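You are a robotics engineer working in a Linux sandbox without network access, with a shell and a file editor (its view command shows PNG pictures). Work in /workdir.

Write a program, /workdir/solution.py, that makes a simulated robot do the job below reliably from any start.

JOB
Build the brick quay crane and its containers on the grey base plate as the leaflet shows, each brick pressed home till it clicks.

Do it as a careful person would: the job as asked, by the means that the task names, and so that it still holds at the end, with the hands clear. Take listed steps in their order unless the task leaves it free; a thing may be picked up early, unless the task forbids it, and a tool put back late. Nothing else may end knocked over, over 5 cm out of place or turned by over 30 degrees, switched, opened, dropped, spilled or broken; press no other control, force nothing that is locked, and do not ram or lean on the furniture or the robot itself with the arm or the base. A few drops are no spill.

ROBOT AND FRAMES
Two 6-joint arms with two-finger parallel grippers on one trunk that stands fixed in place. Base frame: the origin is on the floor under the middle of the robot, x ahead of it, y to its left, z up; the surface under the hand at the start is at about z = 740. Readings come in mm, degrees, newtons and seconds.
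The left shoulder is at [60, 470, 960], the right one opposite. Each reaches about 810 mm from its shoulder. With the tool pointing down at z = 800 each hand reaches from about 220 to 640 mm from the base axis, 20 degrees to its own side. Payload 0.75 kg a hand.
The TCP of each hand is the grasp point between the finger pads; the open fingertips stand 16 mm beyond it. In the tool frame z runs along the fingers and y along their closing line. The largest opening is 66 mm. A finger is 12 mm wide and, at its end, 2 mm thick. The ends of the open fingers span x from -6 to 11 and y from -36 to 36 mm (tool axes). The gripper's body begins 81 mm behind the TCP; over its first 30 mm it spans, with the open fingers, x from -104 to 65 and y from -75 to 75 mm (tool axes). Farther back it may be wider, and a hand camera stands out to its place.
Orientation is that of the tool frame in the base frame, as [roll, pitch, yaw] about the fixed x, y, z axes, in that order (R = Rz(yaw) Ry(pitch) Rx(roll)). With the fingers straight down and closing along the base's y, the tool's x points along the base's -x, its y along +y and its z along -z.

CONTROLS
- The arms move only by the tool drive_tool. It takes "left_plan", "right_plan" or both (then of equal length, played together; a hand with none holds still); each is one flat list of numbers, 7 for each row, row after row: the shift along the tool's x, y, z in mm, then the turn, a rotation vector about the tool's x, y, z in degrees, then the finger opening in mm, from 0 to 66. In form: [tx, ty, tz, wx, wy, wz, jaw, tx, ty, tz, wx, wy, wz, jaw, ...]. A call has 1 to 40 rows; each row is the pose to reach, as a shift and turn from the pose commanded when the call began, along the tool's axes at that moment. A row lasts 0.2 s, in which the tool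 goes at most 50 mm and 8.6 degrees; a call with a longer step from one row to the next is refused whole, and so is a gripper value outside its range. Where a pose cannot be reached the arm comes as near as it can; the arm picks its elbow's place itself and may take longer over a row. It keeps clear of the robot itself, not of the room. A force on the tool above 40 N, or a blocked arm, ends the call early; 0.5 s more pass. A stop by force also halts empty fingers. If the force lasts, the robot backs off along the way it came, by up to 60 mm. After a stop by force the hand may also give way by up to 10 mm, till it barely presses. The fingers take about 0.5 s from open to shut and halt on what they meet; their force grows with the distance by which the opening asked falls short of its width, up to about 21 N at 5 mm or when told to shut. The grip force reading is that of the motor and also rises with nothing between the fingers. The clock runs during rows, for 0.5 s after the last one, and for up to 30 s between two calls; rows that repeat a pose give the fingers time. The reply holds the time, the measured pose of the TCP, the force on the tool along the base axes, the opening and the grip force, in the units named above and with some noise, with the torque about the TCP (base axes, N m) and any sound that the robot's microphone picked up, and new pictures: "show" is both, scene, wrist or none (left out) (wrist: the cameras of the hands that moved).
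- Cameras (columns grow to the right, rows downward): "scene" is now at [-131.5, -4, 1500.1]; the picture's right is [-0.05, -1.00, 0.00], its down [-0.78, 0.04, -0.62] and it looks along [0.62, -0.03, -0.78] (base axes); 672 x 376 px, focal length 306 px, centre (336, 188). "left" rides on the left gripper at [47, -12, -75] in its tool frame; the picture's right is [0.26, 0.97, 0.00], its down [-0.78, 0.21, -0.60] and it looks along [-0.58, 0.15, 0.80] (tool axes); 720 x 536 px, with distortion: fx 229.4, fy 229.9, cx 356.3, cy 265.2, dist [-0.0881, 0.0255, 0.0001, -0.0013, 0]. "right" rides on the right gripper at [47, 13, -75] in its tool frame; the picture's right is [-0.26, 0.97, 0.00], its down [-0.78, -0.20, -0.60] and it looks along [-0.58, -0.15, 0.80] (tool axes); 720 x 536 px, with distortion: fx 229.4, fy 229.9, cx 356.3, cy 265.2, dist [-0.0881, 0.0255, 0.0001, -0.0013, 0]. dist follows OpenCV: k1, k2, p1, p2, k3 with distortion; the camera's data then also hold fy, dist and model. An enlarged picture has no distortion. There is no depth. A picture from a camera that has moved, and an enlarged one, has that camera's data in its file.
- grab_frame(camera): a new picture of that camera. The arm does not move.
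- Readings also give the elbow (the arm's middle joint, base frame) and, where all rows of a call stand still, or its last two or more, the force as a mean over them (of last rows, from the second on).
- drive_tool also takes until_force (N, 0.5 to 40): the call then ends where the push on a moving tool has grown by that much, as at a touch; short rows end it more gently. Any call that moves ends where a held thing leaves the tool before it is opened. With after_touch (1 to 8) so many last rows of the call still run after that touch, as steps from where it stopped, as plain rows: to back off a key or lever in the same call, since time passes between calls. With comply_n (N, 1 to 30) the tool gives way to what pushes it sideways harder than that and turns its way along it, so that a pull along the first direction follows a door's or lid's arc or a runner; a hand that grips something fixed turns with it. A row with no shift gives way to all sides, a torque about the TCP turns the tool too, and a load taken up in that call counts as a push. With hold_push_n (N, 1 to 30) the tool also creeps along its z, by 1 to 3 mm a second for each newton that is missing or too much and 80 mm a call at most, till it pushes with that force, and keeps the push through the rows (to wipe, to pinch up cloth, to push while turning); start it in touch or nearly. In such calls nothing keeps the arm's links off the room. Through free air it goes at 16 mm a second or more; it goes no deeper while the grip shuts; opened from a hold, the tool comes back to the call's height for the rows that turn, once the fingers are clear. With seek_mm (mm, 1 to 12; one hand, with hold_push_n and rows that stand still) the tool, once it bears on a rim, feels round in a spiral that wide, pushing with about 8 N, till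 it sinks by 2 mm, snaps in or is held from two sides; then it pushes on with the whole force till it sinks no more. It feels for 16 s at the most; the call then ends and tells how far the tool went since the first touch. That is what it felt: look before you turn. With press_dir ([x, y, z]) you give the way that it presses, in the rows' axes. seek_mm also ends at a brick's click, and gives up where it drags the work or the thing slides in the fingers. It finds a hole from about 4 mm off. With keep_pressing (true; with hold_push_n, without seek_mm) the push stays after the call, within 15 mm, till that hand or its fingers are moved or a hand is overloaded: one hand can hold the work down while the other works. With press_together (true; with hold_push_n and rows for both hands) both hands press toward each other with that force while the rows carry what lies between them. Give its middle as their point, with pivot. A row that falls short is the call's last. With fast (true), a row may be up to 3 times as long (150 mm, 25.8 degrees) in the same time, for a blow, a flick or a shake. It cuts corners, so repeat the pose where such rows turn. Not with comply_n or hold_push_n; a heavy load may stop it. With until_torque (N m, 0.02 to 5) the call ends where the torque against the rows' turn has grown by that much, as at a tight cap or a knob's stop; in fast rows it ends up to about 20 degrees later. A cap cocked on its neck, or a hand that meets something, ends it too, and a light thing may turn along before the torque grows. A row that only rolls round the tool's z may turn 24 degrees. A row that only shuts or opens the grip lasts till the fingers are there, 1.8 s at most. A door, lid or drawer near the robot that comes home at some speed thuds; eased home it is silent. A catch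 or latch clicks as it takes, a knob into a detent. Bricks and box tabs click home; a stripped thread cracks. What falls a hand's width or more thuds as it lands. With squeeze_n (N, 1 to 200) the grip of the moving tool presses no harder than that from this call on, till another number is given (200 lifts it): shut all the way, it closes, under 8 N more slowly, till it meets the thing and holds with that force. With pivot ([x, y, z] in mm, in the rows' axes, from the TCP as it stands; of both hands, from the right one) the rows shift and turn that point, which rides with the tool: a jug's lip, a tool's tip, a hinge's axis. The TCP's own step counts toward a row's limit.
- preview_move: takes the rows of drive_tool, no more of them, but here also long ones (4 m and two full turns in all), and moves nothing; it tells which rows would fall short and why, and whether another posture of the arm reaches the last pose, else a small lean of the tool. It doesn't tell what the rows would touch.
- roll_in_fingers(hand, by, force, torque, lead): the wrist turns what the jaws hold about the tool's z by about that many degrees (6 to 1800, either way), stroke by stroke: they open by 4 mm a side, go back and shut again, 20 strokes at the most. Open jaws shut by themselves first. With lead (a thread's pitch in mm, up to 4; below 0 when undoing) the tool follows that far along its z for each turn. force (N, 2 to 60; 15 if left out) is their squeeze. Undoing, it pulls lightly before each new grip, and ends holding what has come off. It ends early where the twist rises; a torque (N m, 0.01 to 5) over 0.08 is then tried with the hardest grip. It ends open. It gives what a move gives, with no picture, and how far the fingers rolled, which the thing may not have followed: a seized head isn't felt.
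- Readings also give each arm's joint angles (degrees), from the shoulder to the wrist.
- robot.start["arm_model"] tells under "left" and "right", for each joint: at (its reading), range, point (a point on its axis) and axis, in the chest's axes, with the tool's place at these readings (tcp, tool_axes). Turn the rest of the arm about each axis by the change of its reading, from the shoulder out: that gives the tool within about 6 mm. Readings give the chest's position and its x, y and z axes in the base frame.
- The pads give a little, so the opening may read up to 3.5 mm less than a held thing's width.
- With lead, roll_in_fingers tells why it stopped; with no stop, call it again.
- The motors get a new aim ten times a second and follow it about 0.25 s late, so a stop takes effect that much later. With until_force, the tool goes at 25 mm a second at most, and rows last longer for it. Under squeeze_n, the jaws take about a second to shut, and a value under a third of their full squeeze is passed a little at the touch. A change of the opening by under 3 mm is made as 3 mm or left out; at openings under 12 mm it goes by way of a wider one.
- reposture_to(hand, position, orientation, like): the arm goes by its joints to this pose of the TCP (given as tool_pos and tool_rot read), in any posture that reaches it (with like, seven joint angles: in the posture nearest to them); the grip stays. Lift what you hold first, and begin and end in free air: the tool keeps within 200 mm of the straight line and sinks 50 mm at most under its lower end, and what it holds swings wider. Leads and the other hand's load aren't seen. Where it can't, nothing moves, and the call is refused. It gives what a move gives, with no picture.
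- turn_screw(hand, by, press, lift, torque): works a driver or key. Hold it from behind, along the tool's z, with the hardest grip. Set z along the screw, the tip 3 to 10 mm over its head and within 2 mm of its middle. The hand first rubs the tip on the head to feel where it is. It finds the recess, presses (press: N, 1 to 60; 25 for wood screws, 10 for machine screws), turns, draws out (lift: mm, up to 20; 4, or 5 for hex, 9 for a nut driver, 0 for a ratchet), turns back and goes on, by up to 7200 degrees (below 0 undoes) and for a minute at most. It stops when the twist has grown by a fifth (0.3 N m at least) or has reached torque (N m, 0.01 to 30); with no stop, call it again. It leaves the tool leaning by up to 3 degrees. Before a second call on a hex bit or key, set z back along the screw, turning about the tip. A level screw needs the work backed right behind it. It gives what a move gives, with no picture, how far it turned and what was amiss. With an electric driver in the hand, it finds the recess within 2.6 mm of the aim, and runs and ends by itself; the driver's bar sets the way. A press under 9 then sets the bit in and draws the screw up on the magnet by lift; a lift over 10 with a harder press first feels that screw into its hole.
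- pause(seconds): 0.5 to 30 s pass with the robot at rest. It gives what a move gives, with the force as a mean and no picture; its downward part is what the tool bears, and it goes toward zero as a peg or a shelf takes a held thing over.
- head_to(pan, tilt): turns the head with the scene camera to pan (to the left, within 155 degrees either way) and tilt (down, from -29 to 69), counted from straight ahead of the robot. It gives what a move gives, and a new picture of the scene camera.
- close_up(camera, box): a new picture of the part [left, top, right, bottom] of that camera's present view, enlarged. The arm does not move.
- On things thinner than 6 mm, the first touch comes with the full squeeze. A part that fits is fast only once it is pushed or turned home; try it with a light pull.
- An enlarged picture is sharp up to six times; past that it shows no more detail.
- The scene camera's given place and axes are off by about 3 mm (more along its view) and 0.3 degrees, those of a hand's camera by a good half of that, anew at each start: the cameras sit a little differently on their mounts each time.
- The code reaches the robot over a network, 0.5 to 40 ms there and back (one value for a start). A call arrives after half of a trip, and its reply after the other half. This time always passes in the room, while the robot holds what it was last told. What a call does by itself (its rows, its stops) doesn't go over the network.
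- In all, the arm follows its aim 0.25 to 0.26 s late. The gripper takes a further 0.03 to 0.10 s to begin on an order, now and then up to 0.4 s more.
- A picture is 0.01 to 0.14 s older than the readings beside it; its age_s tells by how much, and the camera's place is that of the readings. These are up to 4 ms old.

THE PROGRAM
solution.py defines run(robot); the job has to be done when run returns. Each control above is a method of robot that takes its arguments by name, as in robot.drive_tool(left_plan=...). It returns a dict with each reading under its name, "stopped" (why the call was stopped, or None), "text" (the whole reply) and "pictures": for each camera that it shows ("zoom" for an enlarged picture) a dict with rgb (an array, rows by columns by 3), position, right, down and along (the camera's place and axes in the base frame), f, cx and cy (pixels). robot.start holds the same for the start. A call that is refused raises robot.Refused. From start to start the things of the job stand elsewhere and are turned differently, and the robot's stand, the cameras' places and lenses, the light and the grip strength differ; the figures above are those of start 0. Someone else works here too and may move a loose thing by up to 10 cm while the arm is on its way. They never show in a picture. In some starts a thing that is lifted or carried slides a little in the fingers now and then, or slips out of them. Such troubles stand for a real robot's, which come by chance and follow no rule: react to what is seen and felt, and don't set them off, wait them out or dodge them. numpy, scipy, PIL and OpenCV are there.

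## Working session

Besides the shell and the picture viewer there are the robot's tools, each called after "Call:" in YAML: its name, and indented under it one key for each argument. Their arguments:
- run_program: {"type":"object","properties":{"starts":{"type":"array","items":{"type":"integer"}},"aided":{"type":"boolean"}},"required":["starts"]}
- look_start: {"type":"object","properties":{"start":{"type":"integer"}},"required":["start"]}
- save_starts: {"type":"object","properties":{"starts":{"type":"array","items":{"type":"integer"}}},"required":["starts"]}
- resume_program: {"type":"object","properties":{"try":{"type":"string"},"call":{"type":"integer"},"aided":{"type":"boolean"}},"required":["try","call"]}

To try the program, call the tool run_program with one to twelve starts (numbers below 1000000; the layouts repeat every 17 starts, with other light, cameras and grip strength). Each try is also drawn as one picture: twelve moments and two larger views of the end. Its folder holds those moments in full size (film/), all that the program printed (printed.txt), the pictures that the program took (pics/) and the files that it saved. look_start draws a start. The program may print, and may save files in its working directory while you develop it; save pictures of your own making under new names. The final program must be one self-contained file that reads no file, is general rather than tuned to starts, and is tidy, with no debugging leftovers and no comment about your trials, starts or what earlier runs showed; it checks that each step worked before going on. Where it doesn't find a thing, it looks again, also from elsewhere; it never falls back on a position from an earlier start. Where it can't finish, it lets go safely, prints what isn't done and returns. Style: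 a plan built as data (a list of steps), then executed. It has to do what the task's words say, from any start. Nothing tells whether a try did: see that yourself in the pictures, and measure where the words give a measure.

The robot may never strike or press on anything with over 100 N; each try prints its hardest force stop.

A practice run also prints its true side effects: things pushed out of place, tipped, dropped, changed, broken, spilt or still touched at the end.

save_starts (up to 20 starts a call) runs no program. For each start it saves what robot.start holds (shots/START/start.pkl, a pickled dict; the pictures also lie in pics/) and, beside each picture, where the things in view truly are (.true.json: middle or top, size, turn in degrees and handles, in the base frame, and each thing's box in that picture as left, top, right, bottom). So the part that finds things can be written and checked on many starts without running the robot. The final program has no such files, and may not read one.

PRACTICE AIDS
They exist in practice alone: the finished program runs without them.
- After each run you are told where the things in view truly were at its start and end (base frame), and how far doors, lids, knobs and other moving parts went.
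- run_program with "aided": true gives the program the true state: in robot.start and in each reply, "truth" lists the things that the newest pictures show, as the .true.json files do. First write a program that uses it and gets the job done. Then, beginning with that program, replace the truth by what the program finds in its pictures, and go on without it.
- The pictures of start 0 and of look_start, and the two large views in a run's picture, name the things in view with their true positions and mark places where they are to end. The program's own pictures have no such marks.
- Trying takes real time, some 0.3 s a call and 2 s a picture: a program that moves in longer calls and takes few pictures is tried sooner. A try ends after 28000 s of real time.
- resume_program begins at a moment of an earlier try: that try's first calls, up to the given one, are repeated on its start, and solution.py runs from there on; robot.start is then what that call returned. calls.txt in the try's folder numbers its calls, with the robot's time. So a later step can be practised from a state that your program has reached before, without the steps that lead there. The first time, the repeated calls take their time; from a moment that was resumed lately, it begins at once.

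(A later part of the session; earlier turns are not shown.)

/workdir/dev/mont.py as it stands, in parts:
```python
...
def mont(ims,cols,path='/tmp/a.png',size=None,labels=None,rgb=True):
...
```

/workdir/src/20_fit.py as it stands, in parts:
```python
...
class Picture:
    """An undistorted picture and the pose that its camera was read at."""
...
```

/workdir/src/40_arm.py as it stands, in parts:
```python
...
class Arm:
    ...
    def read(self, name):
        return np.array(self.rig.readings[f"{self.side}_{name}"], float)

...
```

```bash
cd /workdir && ls -la . src dev runs && cat src/00_head.py src/10_geometry.py
```

```text
.:
total 60
drwxr-xr-x  8 agent agent  4096 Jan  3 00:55 .
drwxr-xr-x 22 root  root   4096 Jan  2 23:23 ..
drwxr-xr-x  2 agent agent  4096 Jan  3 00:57 dev
drwxr-xr-x  2 agent agent  4096 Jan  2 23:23 pics
drwxr-xr-x 12 agent agent  4096 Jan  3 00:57 runs
drwxr-xr-x 24 agent agent  4096 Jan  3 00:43 shots
-rw-r--r--  1 agent agent 23539 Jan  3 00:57 solution.py
drwxr-xr-x  2 agent agent  4096 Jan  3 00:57 src
drwxr-xr-x  3 agent agent  4096 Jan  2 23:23 start0

dev:
total 68
drwxr-xr-x 2 agent agent 4096 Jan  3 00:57 .
drwxr-xr-x 8 agent agent 4096 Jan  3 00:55 ..
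-rw-r--r-- 1 agent agent 1046 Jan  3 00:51 a3.py
-rw-r--r-- 1 agent agent 1683 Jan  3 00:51 a3b.py
-rw-r--r-- 1 agent agent  844 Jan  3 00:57 dlog.py
-rw-r--r-- 1 agent agent 1538 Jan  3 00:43 e1.py
-rw-r--r-- 1 agent agent 1288 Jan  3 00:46 e2.py
-rw-r--r-- 1 agent agent 1424 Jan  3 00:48 e3.py
-rw-r--r-- 1 agent agent 1076 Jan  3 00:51 e4.py
-rw-r--r-- 1 agent agent 1706 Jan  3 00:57 e5.py
-rw-r--r-- 1 agent agent 1913 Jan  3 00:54 fing.py
-rw-r--r-- 1 agent agent  964 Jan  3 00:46 kin0.py
-rw-r--r-- 1 agent agent 1057 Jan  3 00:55 load.py
-rw-r--r-- 1 agent agent  663 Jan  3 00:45 mont.py
-rw-r--r-- 1 agent agent 1218 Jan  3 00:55 t1.py
-rw-r--r-- 1 agent agent 1794 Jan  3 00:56 t2.py
-rw-r--r-- 1 agent agent 2158 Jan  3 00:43 xlib.py

runs:
total 48
drwxr-xr-x 12 agent agent 4096 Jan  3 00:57 .
drwxr-xr-x  8 agent agent 4096 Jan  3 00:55 ..
drwxr-xr-x  4 agent agent 4096 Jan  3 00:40 002_start0
drwxr-xr-x  4 agent agent 4096 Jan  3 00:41 003_start0
drwxr-xr-x  4 agent agent 4096 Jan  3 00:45 005_start0
drwxr-xr-x  4 agent agent 4096 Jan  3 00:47 006_start0
drwxr-xr-x  4 agent agent 4096 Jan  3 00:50 007_start0
drwxr-xr-x  4 agent agent 4096 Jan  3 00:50 007_start2
drwxr-xr-x  4 agent agent 4096 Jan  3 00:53 008_start0
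drwxr-xr-x  4 agent agent 4096 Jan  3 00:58 009_start10
drwxr-xr-x  4 agent agent 4096 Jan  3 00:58 009_start2
drwxr-xr-x  4 agent agent 4096 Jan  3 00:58 009_start4

src:
total 36
drwxr-xr-x 2 agent agent 4096 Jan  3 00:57 .
drwxr-xr-x 8 agent agent 4096 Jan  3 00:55 ..
-rw-r--r-- 1 agent agent 2996 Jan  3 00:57 00_head.py
-rw-r--r-- 1 agent agent 6884 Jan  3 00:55 10_geometry.py
-rw-r--r-- 1 agent agent 5438 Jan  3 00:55 20_fit.py
-rw-r--r-- 1 agent agent 5671 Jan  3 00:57 40_arm.py
"""Builds the brick quay crane of the leaflet on the grey base plate.

The head camera finds the loose parts.  The left hand passes what the right one cannot reach; the right hand
builds.  Its camera measures the held brick against the studs below it, by fitting edge models to enlarged
pictures, so the arm's own errors drop out.  Units are mm and degrees; a pose is a 4 x 4 matrix.
"""
from collections import namedtuple
from functools import lru_cache
from itertools import combinations, product

import cv2
import numpy as np
from scipy.optimize import linear_sum_assignment
from scipy.spatial import ConvexHull
from scipy.spatial.transform import Rotation

# ---------------------------------------------------------------------------------------------- the plan

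PITCH, BRICK, PLATE = 16.0, 19.2, 6.4
PLAY = 0.25                                     # a body is this much smaller than its cells, on each side
STUD_HEIGHT, STUD_RADIUS, BORE_RADIUS = 4.0, 4.62, 2.85
SLOPE_LIP = 3.4

Kind = namedtuple("Kind", "colour form length width height")
KINDS = {
    "base plate": Kind("grey", "box", 12, 6, PLATE),
    "red 2x4": Kind("red", "box", 4, 2, BRICK),
    "blue 2x4": Kind("blue", "box", 4, 2, BRICK),
    "green 2x4": Kind("green", "box", 4, 2, BRICK),
    "white 2x3": Kind("white", "box", 3, 2, BRICK),
    "black 2x2": Kind("black", "box", 2, 2, BRICK),
    "yellow 2x2": Kind("yellow", "box", 2, 2, BRICK),
    "blue 2x2": Kind("blue", "box", 2, 2, BRICK),
    "red 2x2": Kind("red", "box", 2, 2, BRICK),
    "clear 2x2": Kind("clear", "box", 2, 2, BRICK),
    "yellow beam": Kind("yellow", "box", 10, 2, PLATE),
    "white roof": Kind("white", "box", 2, 2, PLATE),
    "blue slope": Kind("blue", "slope", 2, 2, BRICK),
    "black drum": Kind("black", "round", 2, 2, BRICK),
    "black bollard": Kind("black", "round", 1, 1, BRICK),
    "orange lamp": Kind("orange", "round", 1, 1, BRICK),
}

# Columns count from the left and rows from the front of the leaflet's view from above; both name a part's
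# first stud.  The level is the height of its foot over the base plate's face.
Step = namedtuple("Step", "panel kind column row level")
BEAM_TOP = 3 * BRICK + PLATE
PLAN = [
    Step(2, "red 2x4", 1, 0, 0),
    Step(2, "blue 2x4", 7, 0, 0),
    Step(2, "black bollard", 11, 4, 0),
    Step(3, "black 2x2", 1, 4, 0),
    Step(3, "black 2x2", 7, 4, 0),
    Step(4, "green 2x4", 2, 0, BRICK),
    Step(4, "white 2x3", 7, 0, BRICK),
    Step(5, "yellow 2x2", 1, 4, BRICK),
    Step(5, "yellow 2x2", 7, 4, BRICK),
    Step(6, "yellow 2x2", 1, 4, 2 * BRICK),
    Step(6, "yellow 2x2", 7, 4, 2 * BRICK),
    Step(7, "yellow beam", 1, 4, 3 * BRICK),
    Step(8, "blue 2x2", 1, 4, BEAM_TOP),
    Step(8, "red 2x2", 4, 4, BEAM_TOP),
    Step(8, "clear 2x2", 7, 4, BEAM_TOP),
    Step(9, "white roof", 7, 4, BEAM_TOP + BRICK),
    Step(9, "blue slope", 1, 4, BEAM_TOP + BRICK),
    Step(10, "black drum", 4, 4, BEAM_TOP + BRICK),
    Step(10, "orange lamp", 7, 4, BEAM_TOP + BRICK + PLATE),
]


# ---------------------------------------------------------------------------------------------- poses

def pose(position=(0, 0, 0), rotation=np.eye(3)):
    matrix = np.eye(4)
    matrix[:3, :3], matrix[:3, 3] = rotation, position
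    return matrix


def turn(x=0.0, y=0.0, z=0.0):
    """The rotation matrix of a rotation vector."""
    return Rotation.from_rotvec([x, y, z], degrees=True).as_matrix()


def rotvec(matrix):
    return Rotation.from_matrix(matrix[:3, :3]).as_rotvec(degrees=True)


def inverse(matrix):
    rotation = matrix[:3, :3].T
    return pose(-rotation @ matrix[:3, 3], rotation)


def apply(matrix, points):
    return np.asarray(points, float) @ matrix[:3, :3].T + matrix[:3, 3]


def yaw_of(matrix):
    return np.degrees(np.arctan2(matrix[1, 0], matrix[0, 0]))


def tilt_of(matrix):
    return np.degrees(np.arccos(np.clip(matrix[2, 2], -1, 1)))


def norm(vectors):
    return np.linalg.norm(vectors, axis=-1)


def ring(count):
    """Level unit vectors, evenly round."""
    angles = np.arange(count) * 2 * np.pi / count
    return np.c_[np.cos(angles), np.sin(angles), np.zeros(count)]


# ---------------------------------------------------------------------------------------------- shapes

UP = np.array([0.0, 0.0, 1.0])


class Shape:
    """A rigid body made of convex blocks and upright cylinders, with points along its edges.

    A row of `edges` holds a point, the edge's direction there and, on a stud's rim, the normal of the wall.
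    """

    def __init__(self):
        self.blocks, self.cylinders, self.barrels, self.hulls = [], [], [], []
        self.edges = np.zeros((0, 9))

    def add_edge(self, points, directions, walls=(0, 0, 0)):
        columns = np.broadcast_arrays(points, directions, walls)
        self.edges = np.vstack([self.edges, np.hstack(columns)])

    def add_block(self, corners):
        corners = np.array(corners, float)
        faces = np.unique(ConvexHull(corners).equations.round(6), axis=0)
        self.blocks.append(faces)
        self.hulls.append(corners)
        on_face = np.abs(corners @ faces[:, :3].T + faces[:, 3]) < 1e-3
        for i, j in combinations(range(len(corners)), 2):
            if (on_face[i] & on_face[j]).sum() == 2:
                span = corners[j] - corners[i]
                shares = np.linspace(0, 1, int(norm(span) / 1.6) + 2)[1:-1, None]
                self.add_edge(corners[i] + shares * span, span / norm(span))

    def add_barrel(self, foot, radius, height):
        self.cylinders.append([*foot, radius, height])
        self.barrels.append((foot, radius, height))
        out = ring(int(radius * 5))
        self.hulls.append(np.vstack([foot + radius * out, foot + radius * out + height * UP]))
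        for level in (0, height):
            self.add_edge(foot + radius * out + level * UP, np.cross(UP, out))

    def add_stud(self, foot):
        self.cylinders.append([*foot, STUD_RADIUS, STUD_HEIGHT])
        for radius, count, side in ((STUD_RADIUS, 16, 1), (BORE_RADIUS, 12, -1)):
            out = ring(count)
            self.add_edge(foot + radius * out + STUD_HEIGHT * UP, np.cross(UP, out), side * out)

    def add_part(self, name, foot):
        kind = KINDS[name]
        x, y = half_size(name) - PLAY
        if kind.form == "round":
            self.add_barrel(foot, x, kind.height)
        else:
            section = [(-x, 0), (x, 0), (x, kind.height)]
            section += [(0, kind.height), (-x, SLOPE_LIP)] if kind.form == "slope" else [(-x, kind.height)]
            self.add_block([foot + (along, across, up) for along, up in section for across in (-y, y)])
        for column, row in product(range(kind.form == "slope", kind.length), range(kind.width)):
            self.add_stud(foot + np.r_[(np.array([column, row]) + 0.5) * PITCH - half_size(name), kind.height])

    def edges_from(self, eye):
        """The edges, together with the outlines that round bodies show to this eye."""
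        rows = [self.edges]
        for foot, radius, height in self.barrels:
            towards = (eye - foot) * (1, 1, 0)
            angle = np.degrees(np.arccos(min(1.0, radius / norm(towards))))
            for side, level in product((-1, 1), np.arange(1, height - 0.5, 1.2)):
                point = foot + turn(z=side * angle) @ towards * radius / norm(towards) + level * UP
                rows.append([np.r_[point, UP, 0, 0, 0]])
        return np.vstack(rows)

    def hides(self, eye, points, margin=-0.02):
        """Which of the points the body, grown by the margin, hides from the eye."""
        rays = points - eye
        hidden = np.zeros(len(points), bool)
        for faces in self.blocks:
            rate = rays @ faces[:, :3].T + 1e-12
            crossing = (margin - faces[:, :3] @ eye - faces[:, 3]) / rate
            enters, leaves = np.where(rate < 0, crossing, 0).max(1), np.where(rate > 0, crossing, 1).min(1)
            hidden |= enters < leaves
        if self.cylinders:
            x, y, z, radius, height = np.array(self.cylinders, np.float32).T
            offset, flat = np.array([x - eye[0], y - eye[1]], np.float32), rays[:, :2].astype(np.float32)
            square = (flat ** 2).sum(1, keepdims=True) + 1e-6
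            nearest = flat @ offset / square
            spread = nearest ** 2 - ((offset ** 2).sum(0) - (radius + margin) ** 2) / square
            ray, hit = np.nonzero(spread > 0)
            nearest, spread = nearest[ray, hit], np.sqrt(spread[ray, hit])
            levels = (np.array([z[hit] - margin, z[hit] + height[hit] + margin]) - eye[2]) / (rays[ray, 2] + 1e-9)
            enters, leaves = np.maximum(nearest - spread, levels.min(0)), np.minimum(nearest + spread, levels.max(0))
            hidden[ray[enters < np.minimum(leaves, 1)]] = True
        return hidden


def half_size(name):
    return np.array([KINDS[name].length, KINDS[name].width]) * PITCH / 2


def seat_of(step):
    """Where the middle of a step's foot belongs, in the frame of the base plate's foot."""
    corner = np.array([step.column, step.row]) * PITCH - half_size("base plate")
    return np.r_[corner + half_size(step.kind), PLATE + step.level]


@lru_cache(maxsize=None)
def shape_of(name, built=()):
    """A part with its foot at the origin; the base plate comes with the steps that are built on it."""
    shape = Shape()
    shape.add_part(name, np.zeros(3))
    for step in built:
        shape.add_part(step.kind, seat_of(step))
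    return shape


FINGER_SECTIONS = [(16, -3, 8.5, 2), (-31, -7, 16, 29), (-52, -10, 30, 27), (-70, -5, 25, 25)]     # z, x from, to, thick


@lru_cache(maxsize=None)
def finger_shape(gap):
    """The two fingers in the tool frame."""
    shape = Shape()
    for side, pair in product((-1, 1), zip(FINGER_SECTIONS, FINGER_SECTIONS[1:])):
        shape.add_block([(x, side * (gap / 2 + y), z) for z, *xs, thick in pair for x in xs for y in (0, thick)])
    return shape
```

```bash
cd /workdir && cat src/20_fit.py src/40_arm.py dev/load.py dev/dlog.py dev/e5.py dev/mont.py
```

```text
# ---------------------------------------------------------------------------------------------- edge fitting

class Picture:
    """An undistorted picture and the pose that its camera was read at."""

    def __init__(self, data):
        self.f, self.centre = data["f"], np.array([data["cx"], data["cy"]])
        self.pose = pose(data["position"], np.array([data["right"], data["down"], data["along"]]).T)
        self.rgb = np.ascontiguousarray(data["rgb"], np.uint8)
        if data.get("dist") is not None:
            lens = np.array([[self.f, 0, data["cx"]], [0, data["fy"], data["cy"]], [0, 0, 1]])
            plain = np.array([[self.f, 0, data["cx"]], [0, self.f, data["cy"]], [0, 0, 1]])
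            self.rgb = cv2.undistort(self.rgb, lens, np.array(data["dist"], float), None, plain)
        self.size = np.array(self.rgb.shape[1::-1])
        self.tone = np.log(cv2.GaussianBlur(self.rgb.astype(np.float32), (0, 0), 0.7) + 25)

    def project(self, points):
        """Pixels of points that are given in the camera's frame."""
        return points[..., :2] / np.maximum(points[..., 2:], 1.0) * self.f + self.centre

    def shows(self, pixels, border=3):
        return ((pixels >= border) & (pixels <= self.size - 1 - border)).all(-1)


def sample(image, pixels):
    """The image's values at a two-dimensional array of pixels."""
    return cv2.remap(image, pixels.astype(np.float32), None, cv2.INTER_LINEAR, borderMode=cv2.BORDER_REPLICATE)


def visible_edges(picture, shape, seen_at, screens=()):
    """The edge points that the picture shows.  All poses, those of the (shape, pose) screens too, are the camera's."""
    eye = inverse(seen_at)[:3, 3]
    edges = shape.edges_from(eye)
    points = apply(seen_at, edges[:, :3])
    keep = picture.shows(picture.project(points), 5) & (points[:, 2] > 10)
    for screen, at in screens:
        keep[keep] = ~screen.hides(inverse(at)[:3, 3], apply(inverse(at), points[keep]), margin=1.0)
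    edges = edges[keep]
    return edges[~shape.hides(eye, edges[:, :3])]


def edge_profiles(picture, edges, seen_at, reach):
    """Each edge point's pixel and normal, and the picture's contrast along that normal, in half pixels."""
    points = apply(seen_at, edges[:, :3])
    pixels = picture.project(points)
    along = picture.project(points + 0.1 * edges[:, 3:6] @ seen_at[:3, :3].T) - pixels
    along /= norm(along)[:, None] + 1e-9
    normals = along[:, ::-1] * (-1, 1)
    offsets = np.arange(-reach - 1, reach + 1.25, 0.5)
    line = pixels[:, None] + offsets[:, None] * normals[:, None]
    tones = sum(sample(picture.tone, line + aside * along[:, None]) for aside in (-1.2, 0, 1.2)) / 3
    change = tones[:, 2:] - tones[:, :-2]
    contrast = norm(change) / np.sqrt(3)
    # A stud's wall is darker than its top, so there the contrast has a sign.
    walls = edges[:, 6:] @ seen_at[:3, :3].T
    faces_us = (walls * points).sum(1) < 0
    sign = np.sign(((picture.project(points + 0.1 * walls) - pixels) * normals).sum(1))
    contrast[faces_us] = np.maximum(-sign[:, None] * change.mean(2), 0)[faces_us]
    return pixels, normals, offsets[1:-1], contrast


def edge_peaks(offsets, contrast):
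    """Where each profile has its peaks, and how much each counts (0 where there is none)."""
    before, here, after = contrast[:, :-2], contrast[:, 1:-1], contrast[:, 2:]
    places = offsets[1:-1] + 0.25 * np.clip((after - before) / np.maximum(2 * here - before - after, 1e-6), -1, 1)
    return places, np.where((here >= before) & (here > after), here ** 2 / (here ** 2 + 0.025 ** 2), 0)


Fit = namedtuple("Fit", "pose score count")


def fit_shape(picture, shape, guess, screens=(), widths=(4, 2.5, 1.5, 1), slack=(20, 20, 20, 10, 10, 10)):
    """Moves the shape, from a guess in the camera's frame, until its edges lie on those of the picture.

    The widths are those of the search, in pixels, round by round.  The slack tells how far the guess may be off,
    along and about the shape's own axes.  The score is the share of the visible edge that was found.
    """
    seen_at, moved, score, edges = guess, np.zeros(6), 0.0, ()
    stiffness = 1 / np.square(slack)
    for width in widths:
        edges = visible_edges(picture, shape, seen_at, screens)
        if len(edges) < 20:
            return Fit(seen_at, 0.0, len(edges))
        pixels, normals, offsets, contrast = edge_profiles(picture, edges, seen_at, np.ceil(2.2 * width))
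        places, worth = edge_peaks(offsets, contrast)
        rows = np.arange(len(edges))
        for spread in width * np.array([1, 1, 0.85, 0.7, 0.6]):
            points = apply(seen_at, edges[:, :3])
            misses = places - ((picture.project(points) - pixels) * normals).sum(1)[:, None]
            weights = worth * np.exp(-0.5 * (misses / spread) ** 2)
            best = weights.argmax(1)
            miss, weight = misses[rows, best], weights[rows, best]
            pull = np.c_[normals, -(normals * points[:, :2]).sum(1) / points[:, 2]] * picture.f / points[:, 2:]
            pull = pull @ seen_at[:3, :3]
            slopes = np.c_[pull, np.radians(np.cross(edges[:, :3], pull))]
            weighted = slopes.T * weight / (2 * spread) ** 2
            step = np.linalg.solve(weighted @ slopes + np.diag(stiffness), weighted @ miss - stiffness * moved)
            seen_at, moved, score = seen_at @ pose(step[:3], turn(*step[3:])), moved + step, weight.mean()
    return Fit(seen_at, score, len(edges))


# ---------------------------------------------------------------------------------------------- the arms

class Trouble(Exception):
    """A step went otherwise than planned."""


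class Rig:
    """The robot and its newest readings."""

    def __init__(self, robot):
        self.robot, self.readings = robot, robot.start

    def call(self, control, **arguments):
        try:
            reply = getattr(self.robot, control)(**arguments)
        except self.robot.Refused as refusal:
            raise Trouble(f"{control} was refused: {refusal}") from refusal
        if "right_tool_pos" in reply:
            self.readings = reply
        return reply

    def close_up(self, camera, box):
        return Picture(self.call("close_up", camera=camera, box=[int(round(v)) for v in box])["pictures"]["zoom"])


DOWN = np.diag([-1.0, 1.0, -1.0])               # the tool's axes with the fingers down
TRAVEL_HEIGHT = 935.0
UPPER_ARM_OFFSET = 11.2                         # the upper arm leans this much more than its joint reads
ROW_TURN = 7.5


class Arm:
    """One arm.  Its `aim` is the commanded pose, its `pose` the one that the motors read."""

    def __init__(self, rig, side):
        self.rig, self.side = rig, side
        start = rig.robot.start
        model = start["arm_model"][side]
        points = np.array(list(model["point"]) + [model["tcp"]]) + start["chest position"]
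        self.shoulder = points[1]
        self.lengths = norm(np.diff(points[1::2], axis=0))
        self.ranges = np.delete(np.array(model["range"], float), 2, axis=0)
        self.ranges[1:3] += [[UPPER_ARM_OFFSET], [-UPPER_ARM_OFFSET]]
        self.aim, self.jaw = self.pose, self.gap

    def read(self, name):
        return np.array(self.rig.readings[f"{self.side}_{name}"], float)

    @property
    def pose(self):
        return pose(self.read("tool_pos"), Rotation.from_euler("xyz", self.read("tool_rot"), degrees=True).as_matrix())

    @property
    def gap(self):
        return float(np.clip(self.read("finger_gap"), 0, 66))

    def wrist(self, tool):
        return tool[:3, 3] - self.lengths[2] * tool[:3, 2] - self.shoulder

    def joints(self, tool):
        upper, fore, _ = self.lengths
        wrist = self.wrist(tool)
        elbow = np.arccos(np.clip((wrist @ wrist - upper ** 2 - fore ** 2) / (2 * upper * fore), -1, 1))
        lean = np.arctan2(norm(wrist[:2]), wrist[2]) - np.arctan2(fore * np.sin(elbow), upper + fore * np.cos(elbow))
        swing = np.arctan2(wrist[1], wrist[0])
        hand = Rotation.from_euler("ZY", [swing, lean + elbow]).as_matrix().T @ tool[:3, :3]
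        bends = np.arctan2(hand[1, 2], hand[0, 2]), np.arccos(np.clip(hand[2, 2], -1, 1)), np.arctan2(hand[2, 1], -hand[2, 0])
        return np.degrees([swing, lean, elbow, *bends])

    def tool(self, joints):
        upper = Rotation.from_euler("ZY", joints[:2], degrees=True).as_matrix()
        fore = upper @ turn(y=joints[2])
        hand = fore @ Rotation.from_euler("ZYZ", joints[3:], degrees=True).as_matrix()
        return pose(self.shoulder + self.lengths @ [upper[:, 2], fore[:, 2], hand[:, 2]], hand)

    def reaches(self, tool, spare=3.0):
        joints = self.joints(tool)
        return joints[2] > 14 + spare and (np.abs(joints - self.ranges.mean(1)) < np.ptp(self.ranges, axis=1) / 2 - spare).all()

    def drawn_in(self, tool, reach=590.0):
        """The pose, shifted level toward the shoulder as far as it takes to be within easy reach."""
        wrist = self.wrist(tool)
        excess = max(0.0, norm(wrist[:2]) - np.sqrt(reach ** 2 - wrist[2] ** 2))
        return pose(-excess * wrist * (1, 1, 0) / norm(wrist[:2])) @ tool

    def play(self, poses, **options):
        """Plays the poses as the rows of one call."""
        rows = [np.r_[shift[:3, 3], rotvec(shift), self.jaw] for shift in inverse(self.aim) @ np.array(poses)]
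        reply = self.rig.call("drive_tool", **{f"{self.side}_plan": np.ravel(rows).tolist()}, **options)
        self.aim = poses[-1]
        if reply["stopped"]:
            self.aim = self.pose
            raise Trouble(f"the {self.side} arm {reply['stopped']}")
        return reply

    def move(self, *waypoints, pace=40.0, rest=0):
        """Takes the aim through the waypoints, at most `pace` mm a row, and stays for `rest` rows."""
        poses, last = [], self.aim
        for waypoint in waypoints:
            shift, spin = waypoint[:3, 3] - last[:3, 3], rotvec(waypoint @ inverse(last))
            count = int(max(norm(shift) / pace, norm(spin) / ROW_TURN)) + 1
            poses += [pose(last[:3, 3] + share * shift, turn(*share * spin) @ last[:3, :3])
                      for share in np.arange(1, count + 1) / count]
            last = waypoint
        poses += [last] * rest
        for first in range(0, len(poses), 20):
            reply = self.play(poses[first:first + 20])
        return reply

    def travel(self, goal):
        """Rises, swings across at a height that clears the work, and comes down to the goal."""
        ends = [self.drawn_in(pose([0, 0, max(0.0, TRAVEL_HEIGHT - tool[2, 3])]) @ tool) for tool in (self.aim, goal)]
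        first, last = map(self.joints, ends)
        count = int(np.abs((last - first) / [3.5, 4, 5, 5, 5, 5]).max()) + 1
        across = []
        for share in np.arange(1, count) / count:
            tool = self.tool(first + share * (last - first))
            tool[2, 3] = ends[0][2, 3] + share * (ends[1][2, 3] - ends[0][2, 3])
            across.append(self.drawn_in(tool))
        self.move(ends[0], *across, ends[1], goal, rest=1)

    def set_jaw(self, opening):
        self.jaw = float(opening)
        return self.move(self.aim, rest=1)


import glob,sys,pickle,time,json,os
sys.path.insert(0,'/workdir/dev')
from mont import mont
for _f in sorted(glob.glob('/workdir/src/*.py')): exec(compile(open(_f).read(),_f,'exec'))
np.set_printoptions(precision=2,suppress=True,linewidth=200)
MR=pose([46.62,11.65,-76.15],turn(-25.64,-33.38,100.82))
def draw(pic,items,scale=2,screens=(),crop=None,gain=1):
    im=cv2.resize(np.clip(pic.rgb*float(gain),0,255).astype(np.uint8),None,fx=scale,fy=scale,interpolation=cv2.INTER_CUBIC); allp=[]
    for it in items:
        sh,T=it[:2]; e=visible_edges(pic,sh,T,it[2] if len(it)>2 else screens)
        px=(pic.project(apply(T,e[:,:3]))+.5)*scale-.5; allp.append(px)
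        for p in px: cv2.circle(im,(int(round(p[0])),int(round(p[1]))),1 if scale>=2 else 0,(255,0,255),-1)
    if crop:
        a=np.vstack(allp); c=(a.min(0)+a.max(0))/2 if len(a) else np.array([100,100]); h=int(max(np.ptp(a,axis=0))*crop) if len(a) else 100
        im=cv2.getRectSubPix(im,(h,h),(float(int(c[0])),float(int(c[1]))))
    return im
def six(T): return np.r_[T[:3,3],rotvec(T)]

# ---- dev logging
import pickle as _pk, time as _time
np.set_printoptions(precision=2,suppress=True,linewidth=220)
_LOG=[]
_call0=Rig.call
def _call(self,control,**a):
    r=_call0(self,control,**a)
    e={k:v for k,v in r.items() if k not in('pictures','text')}
    e['extra']=[l for l in r['text'].split('\n') if not l.startswith(('left_','right_','chest','head pan','t:','left joints','right joints','truth')) and 'times;' not in l]
    if e['extra']: print('   >>',len(_LOG)+1,e['extra'])
    e['pictures']={c:{k:v for k,v in p.items() if k!='rgb'} for c,p in r.get('pictures',{}).items()}
    e['control']=control; e['args']=a; e['notes']={}
    _LOG.append(e); self.last=r
    return r
Rig.call=_call
def note(**k): _LOG[-1]['notes'].update(k)
def dump(): _pk.dump(_LOG,open('log.pkl','wb'))
def six(T): return np.r_[T[:3,3],rotvec(T)]
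def run(robot):
    rig=Rig(robot); arms={s:Arm(rig,s) for s in ('left','right')}
    rng=np.random.default_rng(int(robot.start['left_tool_pos'][0]*10))
    try:
        park={s:pose([330,sg*470,1090],DOWN) for s,sg in (('left',1),('right',-1))}
        for s in arms: arms[s].travel(park[s])
        r=rig.call('head_to',pan=-3,tilt=50); wide=Picture(r['pictures']['scene']); note(wide=1)
        things={}
        def shot(P,f=1300):
            c=wide.project(apply(inverse(wide.pose),P)); h=wide.size/2*wide.f/f
            rig.close_up('scene',[*(c-h),*(c+h)])
        for x in (345,590):
            for y in (-370,-50,270):
                shot([x,y,750]); note(scan=1)
                for t in rig.last['truth']: things[(t['name'],tuple(t['centre']))]=t
        shot([720,-220,850],1500); note(leaf=1)
        T=list(things.values()); print(len(T)); note(things=T)
        for side in ('right','left'):
            arm=arms[side]; other=arms['left' if side=='right' else 'right']
            for t in T:
                c=np.array(t['centre'])
                if norm(c-arm.shoulder)>norm(c-other.shoulder) and 'base' not in t['name']: continue
                d=(c-arm.shoulder)[:2]; az=np.degrees(np.arctan2(d[1],d[0]))
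                lean=np.degrees(np.arcsin(np.clip((norm(d)-570)/200,0,.7)))
                yaw=az+rng.uniform(-100,100)*(1 if lean<10 else .3)
                R=turn(z=az)@turn(y=-lean)@turn(z=yaw-az)@DOWN
                G=pose([c[0],c[1],765]-R[:,2]*rng.uniform(65,85),R)
                arm.travel(arm.drawn_in(G))
                rig.close_up(side,[120,0,600,357]); note(hand=side,thing=t,gap=arm.gap,tool=arm.pose)
            arm.travel(park[side])
    finally: dump()
import cv2,numpy as np
def mont(ims,cols,path='/tmp/a.png',size=None,labels=None,rgb=True):
    size=size or (ims[0].shape[1],ims[0].shape[0])
    out=[]
    for i,m in enumerate(ims):
        if m.ndim==2: m=np.dstack([m]*3)
        m=cv2.resize(np.ascontiguousarray(m[:,:,::-1] if rgb else m),size,interpolation=cv2.INTER_AREA if size[0]<m.shape[1] else cv2.INTER_CUBIC)
        if labels: cv2.putText(m,str(labels[i]),(4,16),0,0.5,(0,0,0),3); cv2.putText(m,str(labels[i]),(4,16),0,0.5,(0,255,255),1)
        out.append(m)
    while len(out)%cols: out.append(out[0]*0)
    cv2.imwrite(path,np.vstack([np.hstack(out[i:i+cols]) for i in range(0,len(out),cols)]))
```

```bash
cd /workdir && ls runs/009_start2/pics | head -80; python3 -c "
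import sys; sys.path.insert(0,'dev')
exec(open('dev/load.py').read())
L=pickle.load(open('runs/009_start2/log.pkl','rb'))
for i,e in enumerate(L[:16]): print(i,e['control'],list(e['notes']),list(e['pictures']),e['extra'])
"; cat runs/009_start2/calls.txt | head -20 | cut -c1-150
```

```text
000_left.json
000_left.png
000_right.json
000_right.png
000_scene.json
000_scene.png
004_scene.json
004_scene.png
005_zoom.json
005_zoom.png
006_zoom.json
006_zoom.png
007_zoom.json
007_zoom.png
008_zoom.json
008_zoom.png
009_zoom.json
009_zoom.png
010_zoom.json
010_zoom.png
011_zoom.json
011_zoom.png
013_zoom.json
013_zoom.png
016_zoom.json
016_zoom.png
020_zoom.json
020_zoom.png
022_zoom.json
022_zoom.png
025_zoom.json
025_zoom.png
029_zoom.json
029_zoom.png
033_zoom.json
033_zoom.png
035_zoom.json
035_zoom.png
039_zoom.json
039_zoom.png
043_zoom.json
043_zoom.png
047_zoom.json
047_zoom.png
053_zoom.json
053_zoom.png
055_zoom.json
055_zoom.png
058_zoom.json
058_zoom.png
062_zoom.json
062_zoom.png
064_zoom.json
064_zoom.png
067_zoom.json
067_zoom.png
0 drive_tool [] [] []
1 drive_tool [] [] []
2 head_to ['wide'] ['scene'] []
3 close_up ['scan'] ['zoom'] []
4 close_up ['scan'] ['zoom'] []
5 close_up ['scan'] ['zoom'] []
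6 close_up ['scan'] ['zoom'] []
7 close_up ['scan'] ['zoom'] []
8 close_up ['scan'] ['zoom'] []
9 close_up ['leaf', 'things'] ['zoom'] []
10 drive_tool [] [] []
11 close_up ['hand', 'thing', 'gap', 'tool'] ['zoom'] []
12 drive_tool [] [] []
13 close_up ['hand', 'thing', 'gap', 'tool'] ['zoom'] []
14 drive_tool [] [] []
15 drive_tool [] [] []
1 4.2 s drive_tool
2 8.5 s drive_tool
3 9.6 s head_to
4 9.6 s close_up
5 9.6 s close_up
6 9.7 s close_up
7 9.7 s close_up
8 9.7 s close_up
9 9.7 s close_up
10 9.8 s close_up
11 14.1 s drive_tool
12 14.1 s close_up
13 18.7 s drive_tool
14 18.7 s close_up
15 23.2 s drive_tool
16 23.9 s drive_tool
17 23.9 s close_up
18 28.5 s drive_tool
19 28.5 s close_up
20 32.3 s drive_tool
```

View /workdir/start0/pics/000_scene.png

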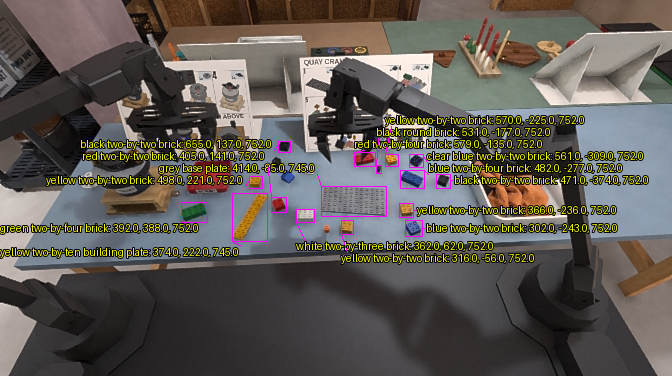

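```bash
cd /workdir && cat >> dev/load.py <<'EOF'
def loadrun(d):
    d=glob.glob('/workdir/runs/'+d)[0]
    L=pickle.load(open(d+'/log.pkl','rb'))
    files=sorted(glob.glob(d+'/pics/*.png'),key=lambda f:int(os.path.basename(f).split('_')[0]))
    files=[f for f in files if not os.path.basename(f).startswith('000_')]
    k=0
    for i,e in enumerate(L):
        e['i']=i+1
        for c,p in e['pictures'].items():
            if k<len(files): e['file']=files[k]
            e['cam']=p; k+=1
    if k!=len(files): print('picture count differs',k,len(files))
    return L
def picof(e): return Picture(dict(e['cam'],rgb=cv2.imread(e['file'])[:,:,::-1]))
EOF
python3 -c "
exec(open('dev/load.py').read())
ims=[]
for s in (2,4,10):
    L=loadrun('009_start%d'%s)
    ims+= [picof(e).rgb for e in L if 'leaf' in e['notes'] or 'wide' in e['notes']]
mont(ims,2)
"
```

```text
(no output)
```

View /tmp/a.png

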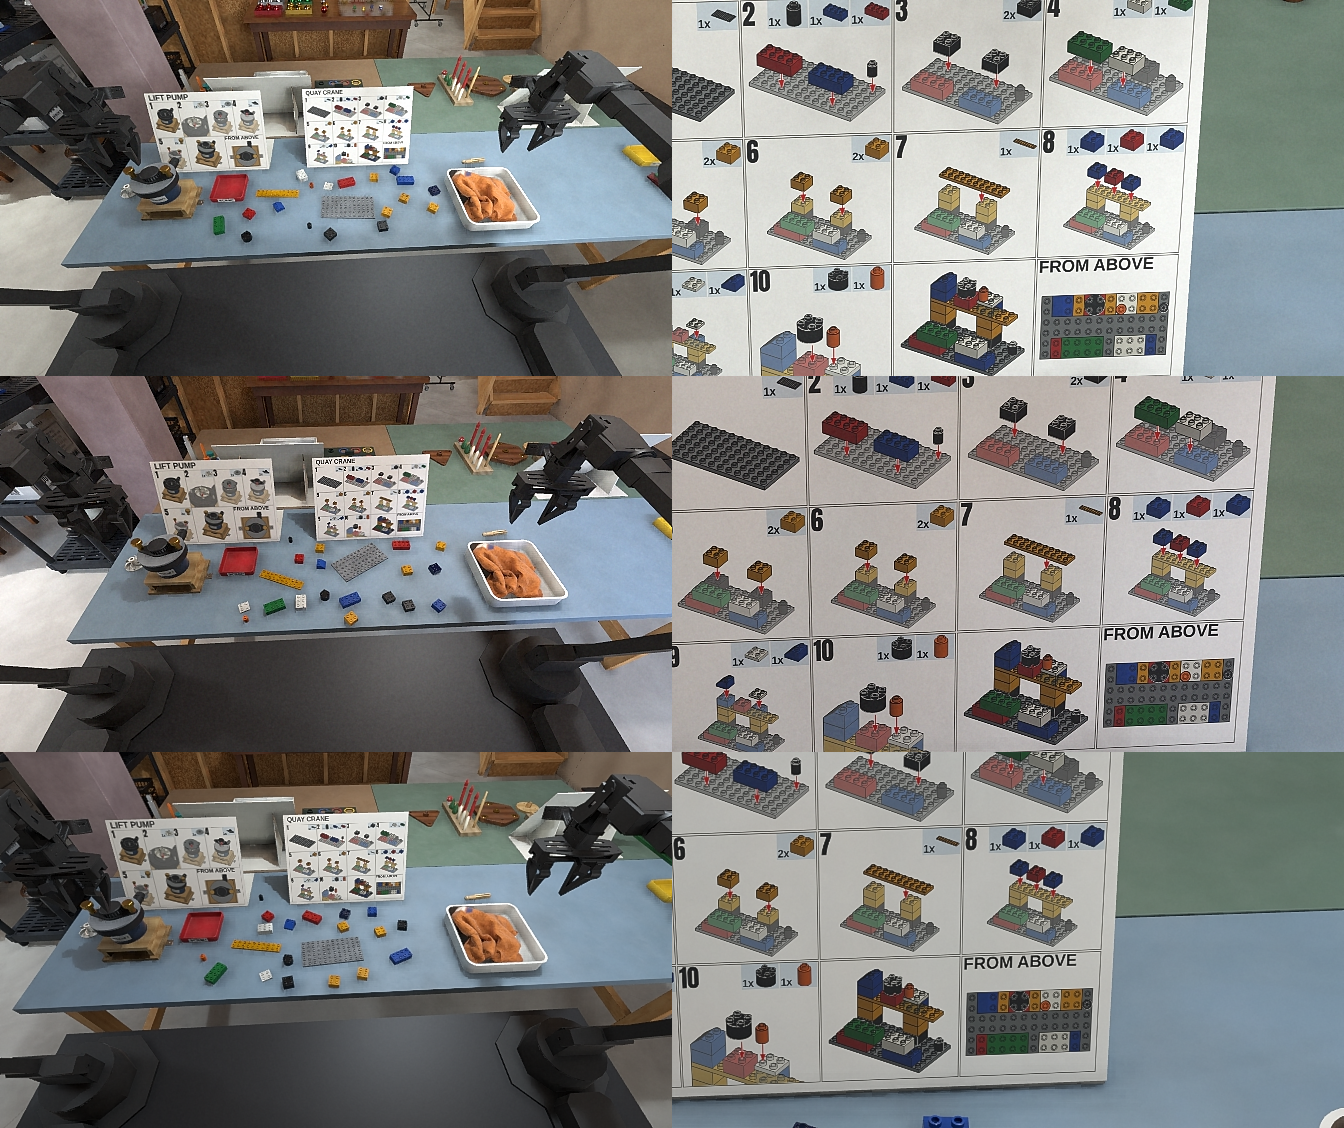

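```bash
cd /workdir && python3 -c "
exec(open('dev/load.py').read())
L=loadrun('009_start2')
for e in L:
    if 'things' in e['notes']:
        for t in e['notes']['things']: print(t)
" | cut -c1-220
cat >> dev/load.py <<'EOF'
NAMES={'grey base plate':'base plate','red two-by-four brick':'red 2x4','blue two-by-four brick':'blue 2x4','green two-by-four brick':'green 2x4','white two-by-three brick':'white 2x3','black two-by-two brick':'black 2x2','yellow two-by-two brick':'yellow 2x2','blue two-by-two brick':'blue 2x2','red two-by-two brick':'red 2x2','clear blue two-by-two brick':'clear 2x2','yellow two-by-ten building plate':'yellow beam','black round brick':'black bollard','blue two-by-two sloped brick':'blue slope'}
EOF
```

```text
{'name': 'grey base plate', 'centre': [418.0, -75.0, 745.0], 'size': [192.0, 96.0, 11.0], 'yaw': 86.0, 'tilt': 0, 'foot_top_z': [740.0, 751.0]}
{'name': 'red two-by-four brick', 'centre': [531.0, -79.0, 752.0], 'size': [64.0, 32.0, 23.0], 'yaw': 104.0, 'tilt': 0, 'foot_top_z': [740.0, 763.0]}
{'name': 'blue two-by-four brick', 'centre': [530.0, -309.0, 752.0], 'size': [64.0, 32.0, 23.0], 'yaw': -93.0, 'tilt': 0, 'foot_top_z': [740.0, 763.0]}
{'name': 'black round brick', 'centre': [343.0, 62.0, 752.0], 'size': [16.0, 16.0, 23.0], 'yaw': 38.0, 'tilt': 0, 'foot_top_z': [740.0, 763.0]}
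{'name': 'black two-by-two brick', 'centre': [306.0, -8.0, 752.0], 'size': [32.0, 32.0, 23.0], 'yaw': -138.0, 'tilt': 0, 'foot_top_z': [740.0, 763.0]}
{'name': 'black two-by-two brick', 'centre': [328.0, -186.0, 752.0], 'size': [32.0, 32.0, 23.0], 'yaw': -174.0, 'tilt': 0, 'foot_top_z': [740.0, 763.0]}
{'name': 'green two-by-four brick', 'centre': [362.0, 368.0, 752.0], 'size': [64.0, 32.0, 23.0], 'yaw': 14.0, 'tilt': 0, 'foot_top_z': [740.0, 763.0]}
{'name': 'white two-by-three brick', 'centre': [576.0, 95.0, 752.0], 'size': [48.0, 32.0, 23.0], 'yaw': -155.0, 'tilt': 0, 'foot_top_z': [740.0, 763.0]}
{'name': 'yellow two-by-two brick', 'centre': [384.0, -211.0, 752.0], 'size': [32.0, 32.0, 23.0], 'yaw': 151.0, 'tilt': 0, 'foot_top_z': [740.0, 763.0]}
{'name': 'yellow two-by-two brick', 'centre': [551.0, -190.0, 752.0], 'size': [32.0, 32.0, 23.0], 'yaw': 169.0, 'tilt': 0, 'foot_top_z': [740.0, 763.0]}
{'name': 'yellow two-by-two brick', 'centre': [442.0, -285.0, 752.0], 'size': [32.0, 32.0, 23.0], 'yaw': -33.0, 'tilt': 0, 'foot_top_z': [740.0, 763.0]}
{'name': 'yellow two-by-two brick', 'centre': [393.0, -378.0, 752.0], 'size': [32.0, 32.0, 23.0], 'yaw': 51.0, 'tilt': 0, 'foot_top_z': [740.0, 763.0]}
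{'name': 'yellow two-by-ten building plate', 'centre': [495.0, 184.0, 745.0], 'size': [160.0, 32.0, 11.0], 'yaw': -94.0, 'tilt': 0, 'foot_top_z': [740.0, 751.0]}
{'name': 'blue two-by-two brick', 'centre': [585.0, -280.0, 752.0], 'size': [32.0, 32.0, 23.0], 'yaw': 138.0, 'tilt': 0, 'foot_top_z': [740.0, 763.0]}
{'name': 'red two-by-two brick', 'centre': [403.0, 275.0, 752.0], 'size': [32.0, 32.0, 23.0], 'yaw': -30.0, 'tilt': 0, 'foot_top_z': [740.0, 763.0]}
{'name': 'clear blue two-by-two brick', 'centre': [473.0, -407.0, 752.0], 'size': [32.0, 32.0, 23.0], 'yaw': 106.0, 'tilt': 0, 'foot_top_z': [740.0, 763.0]}
```

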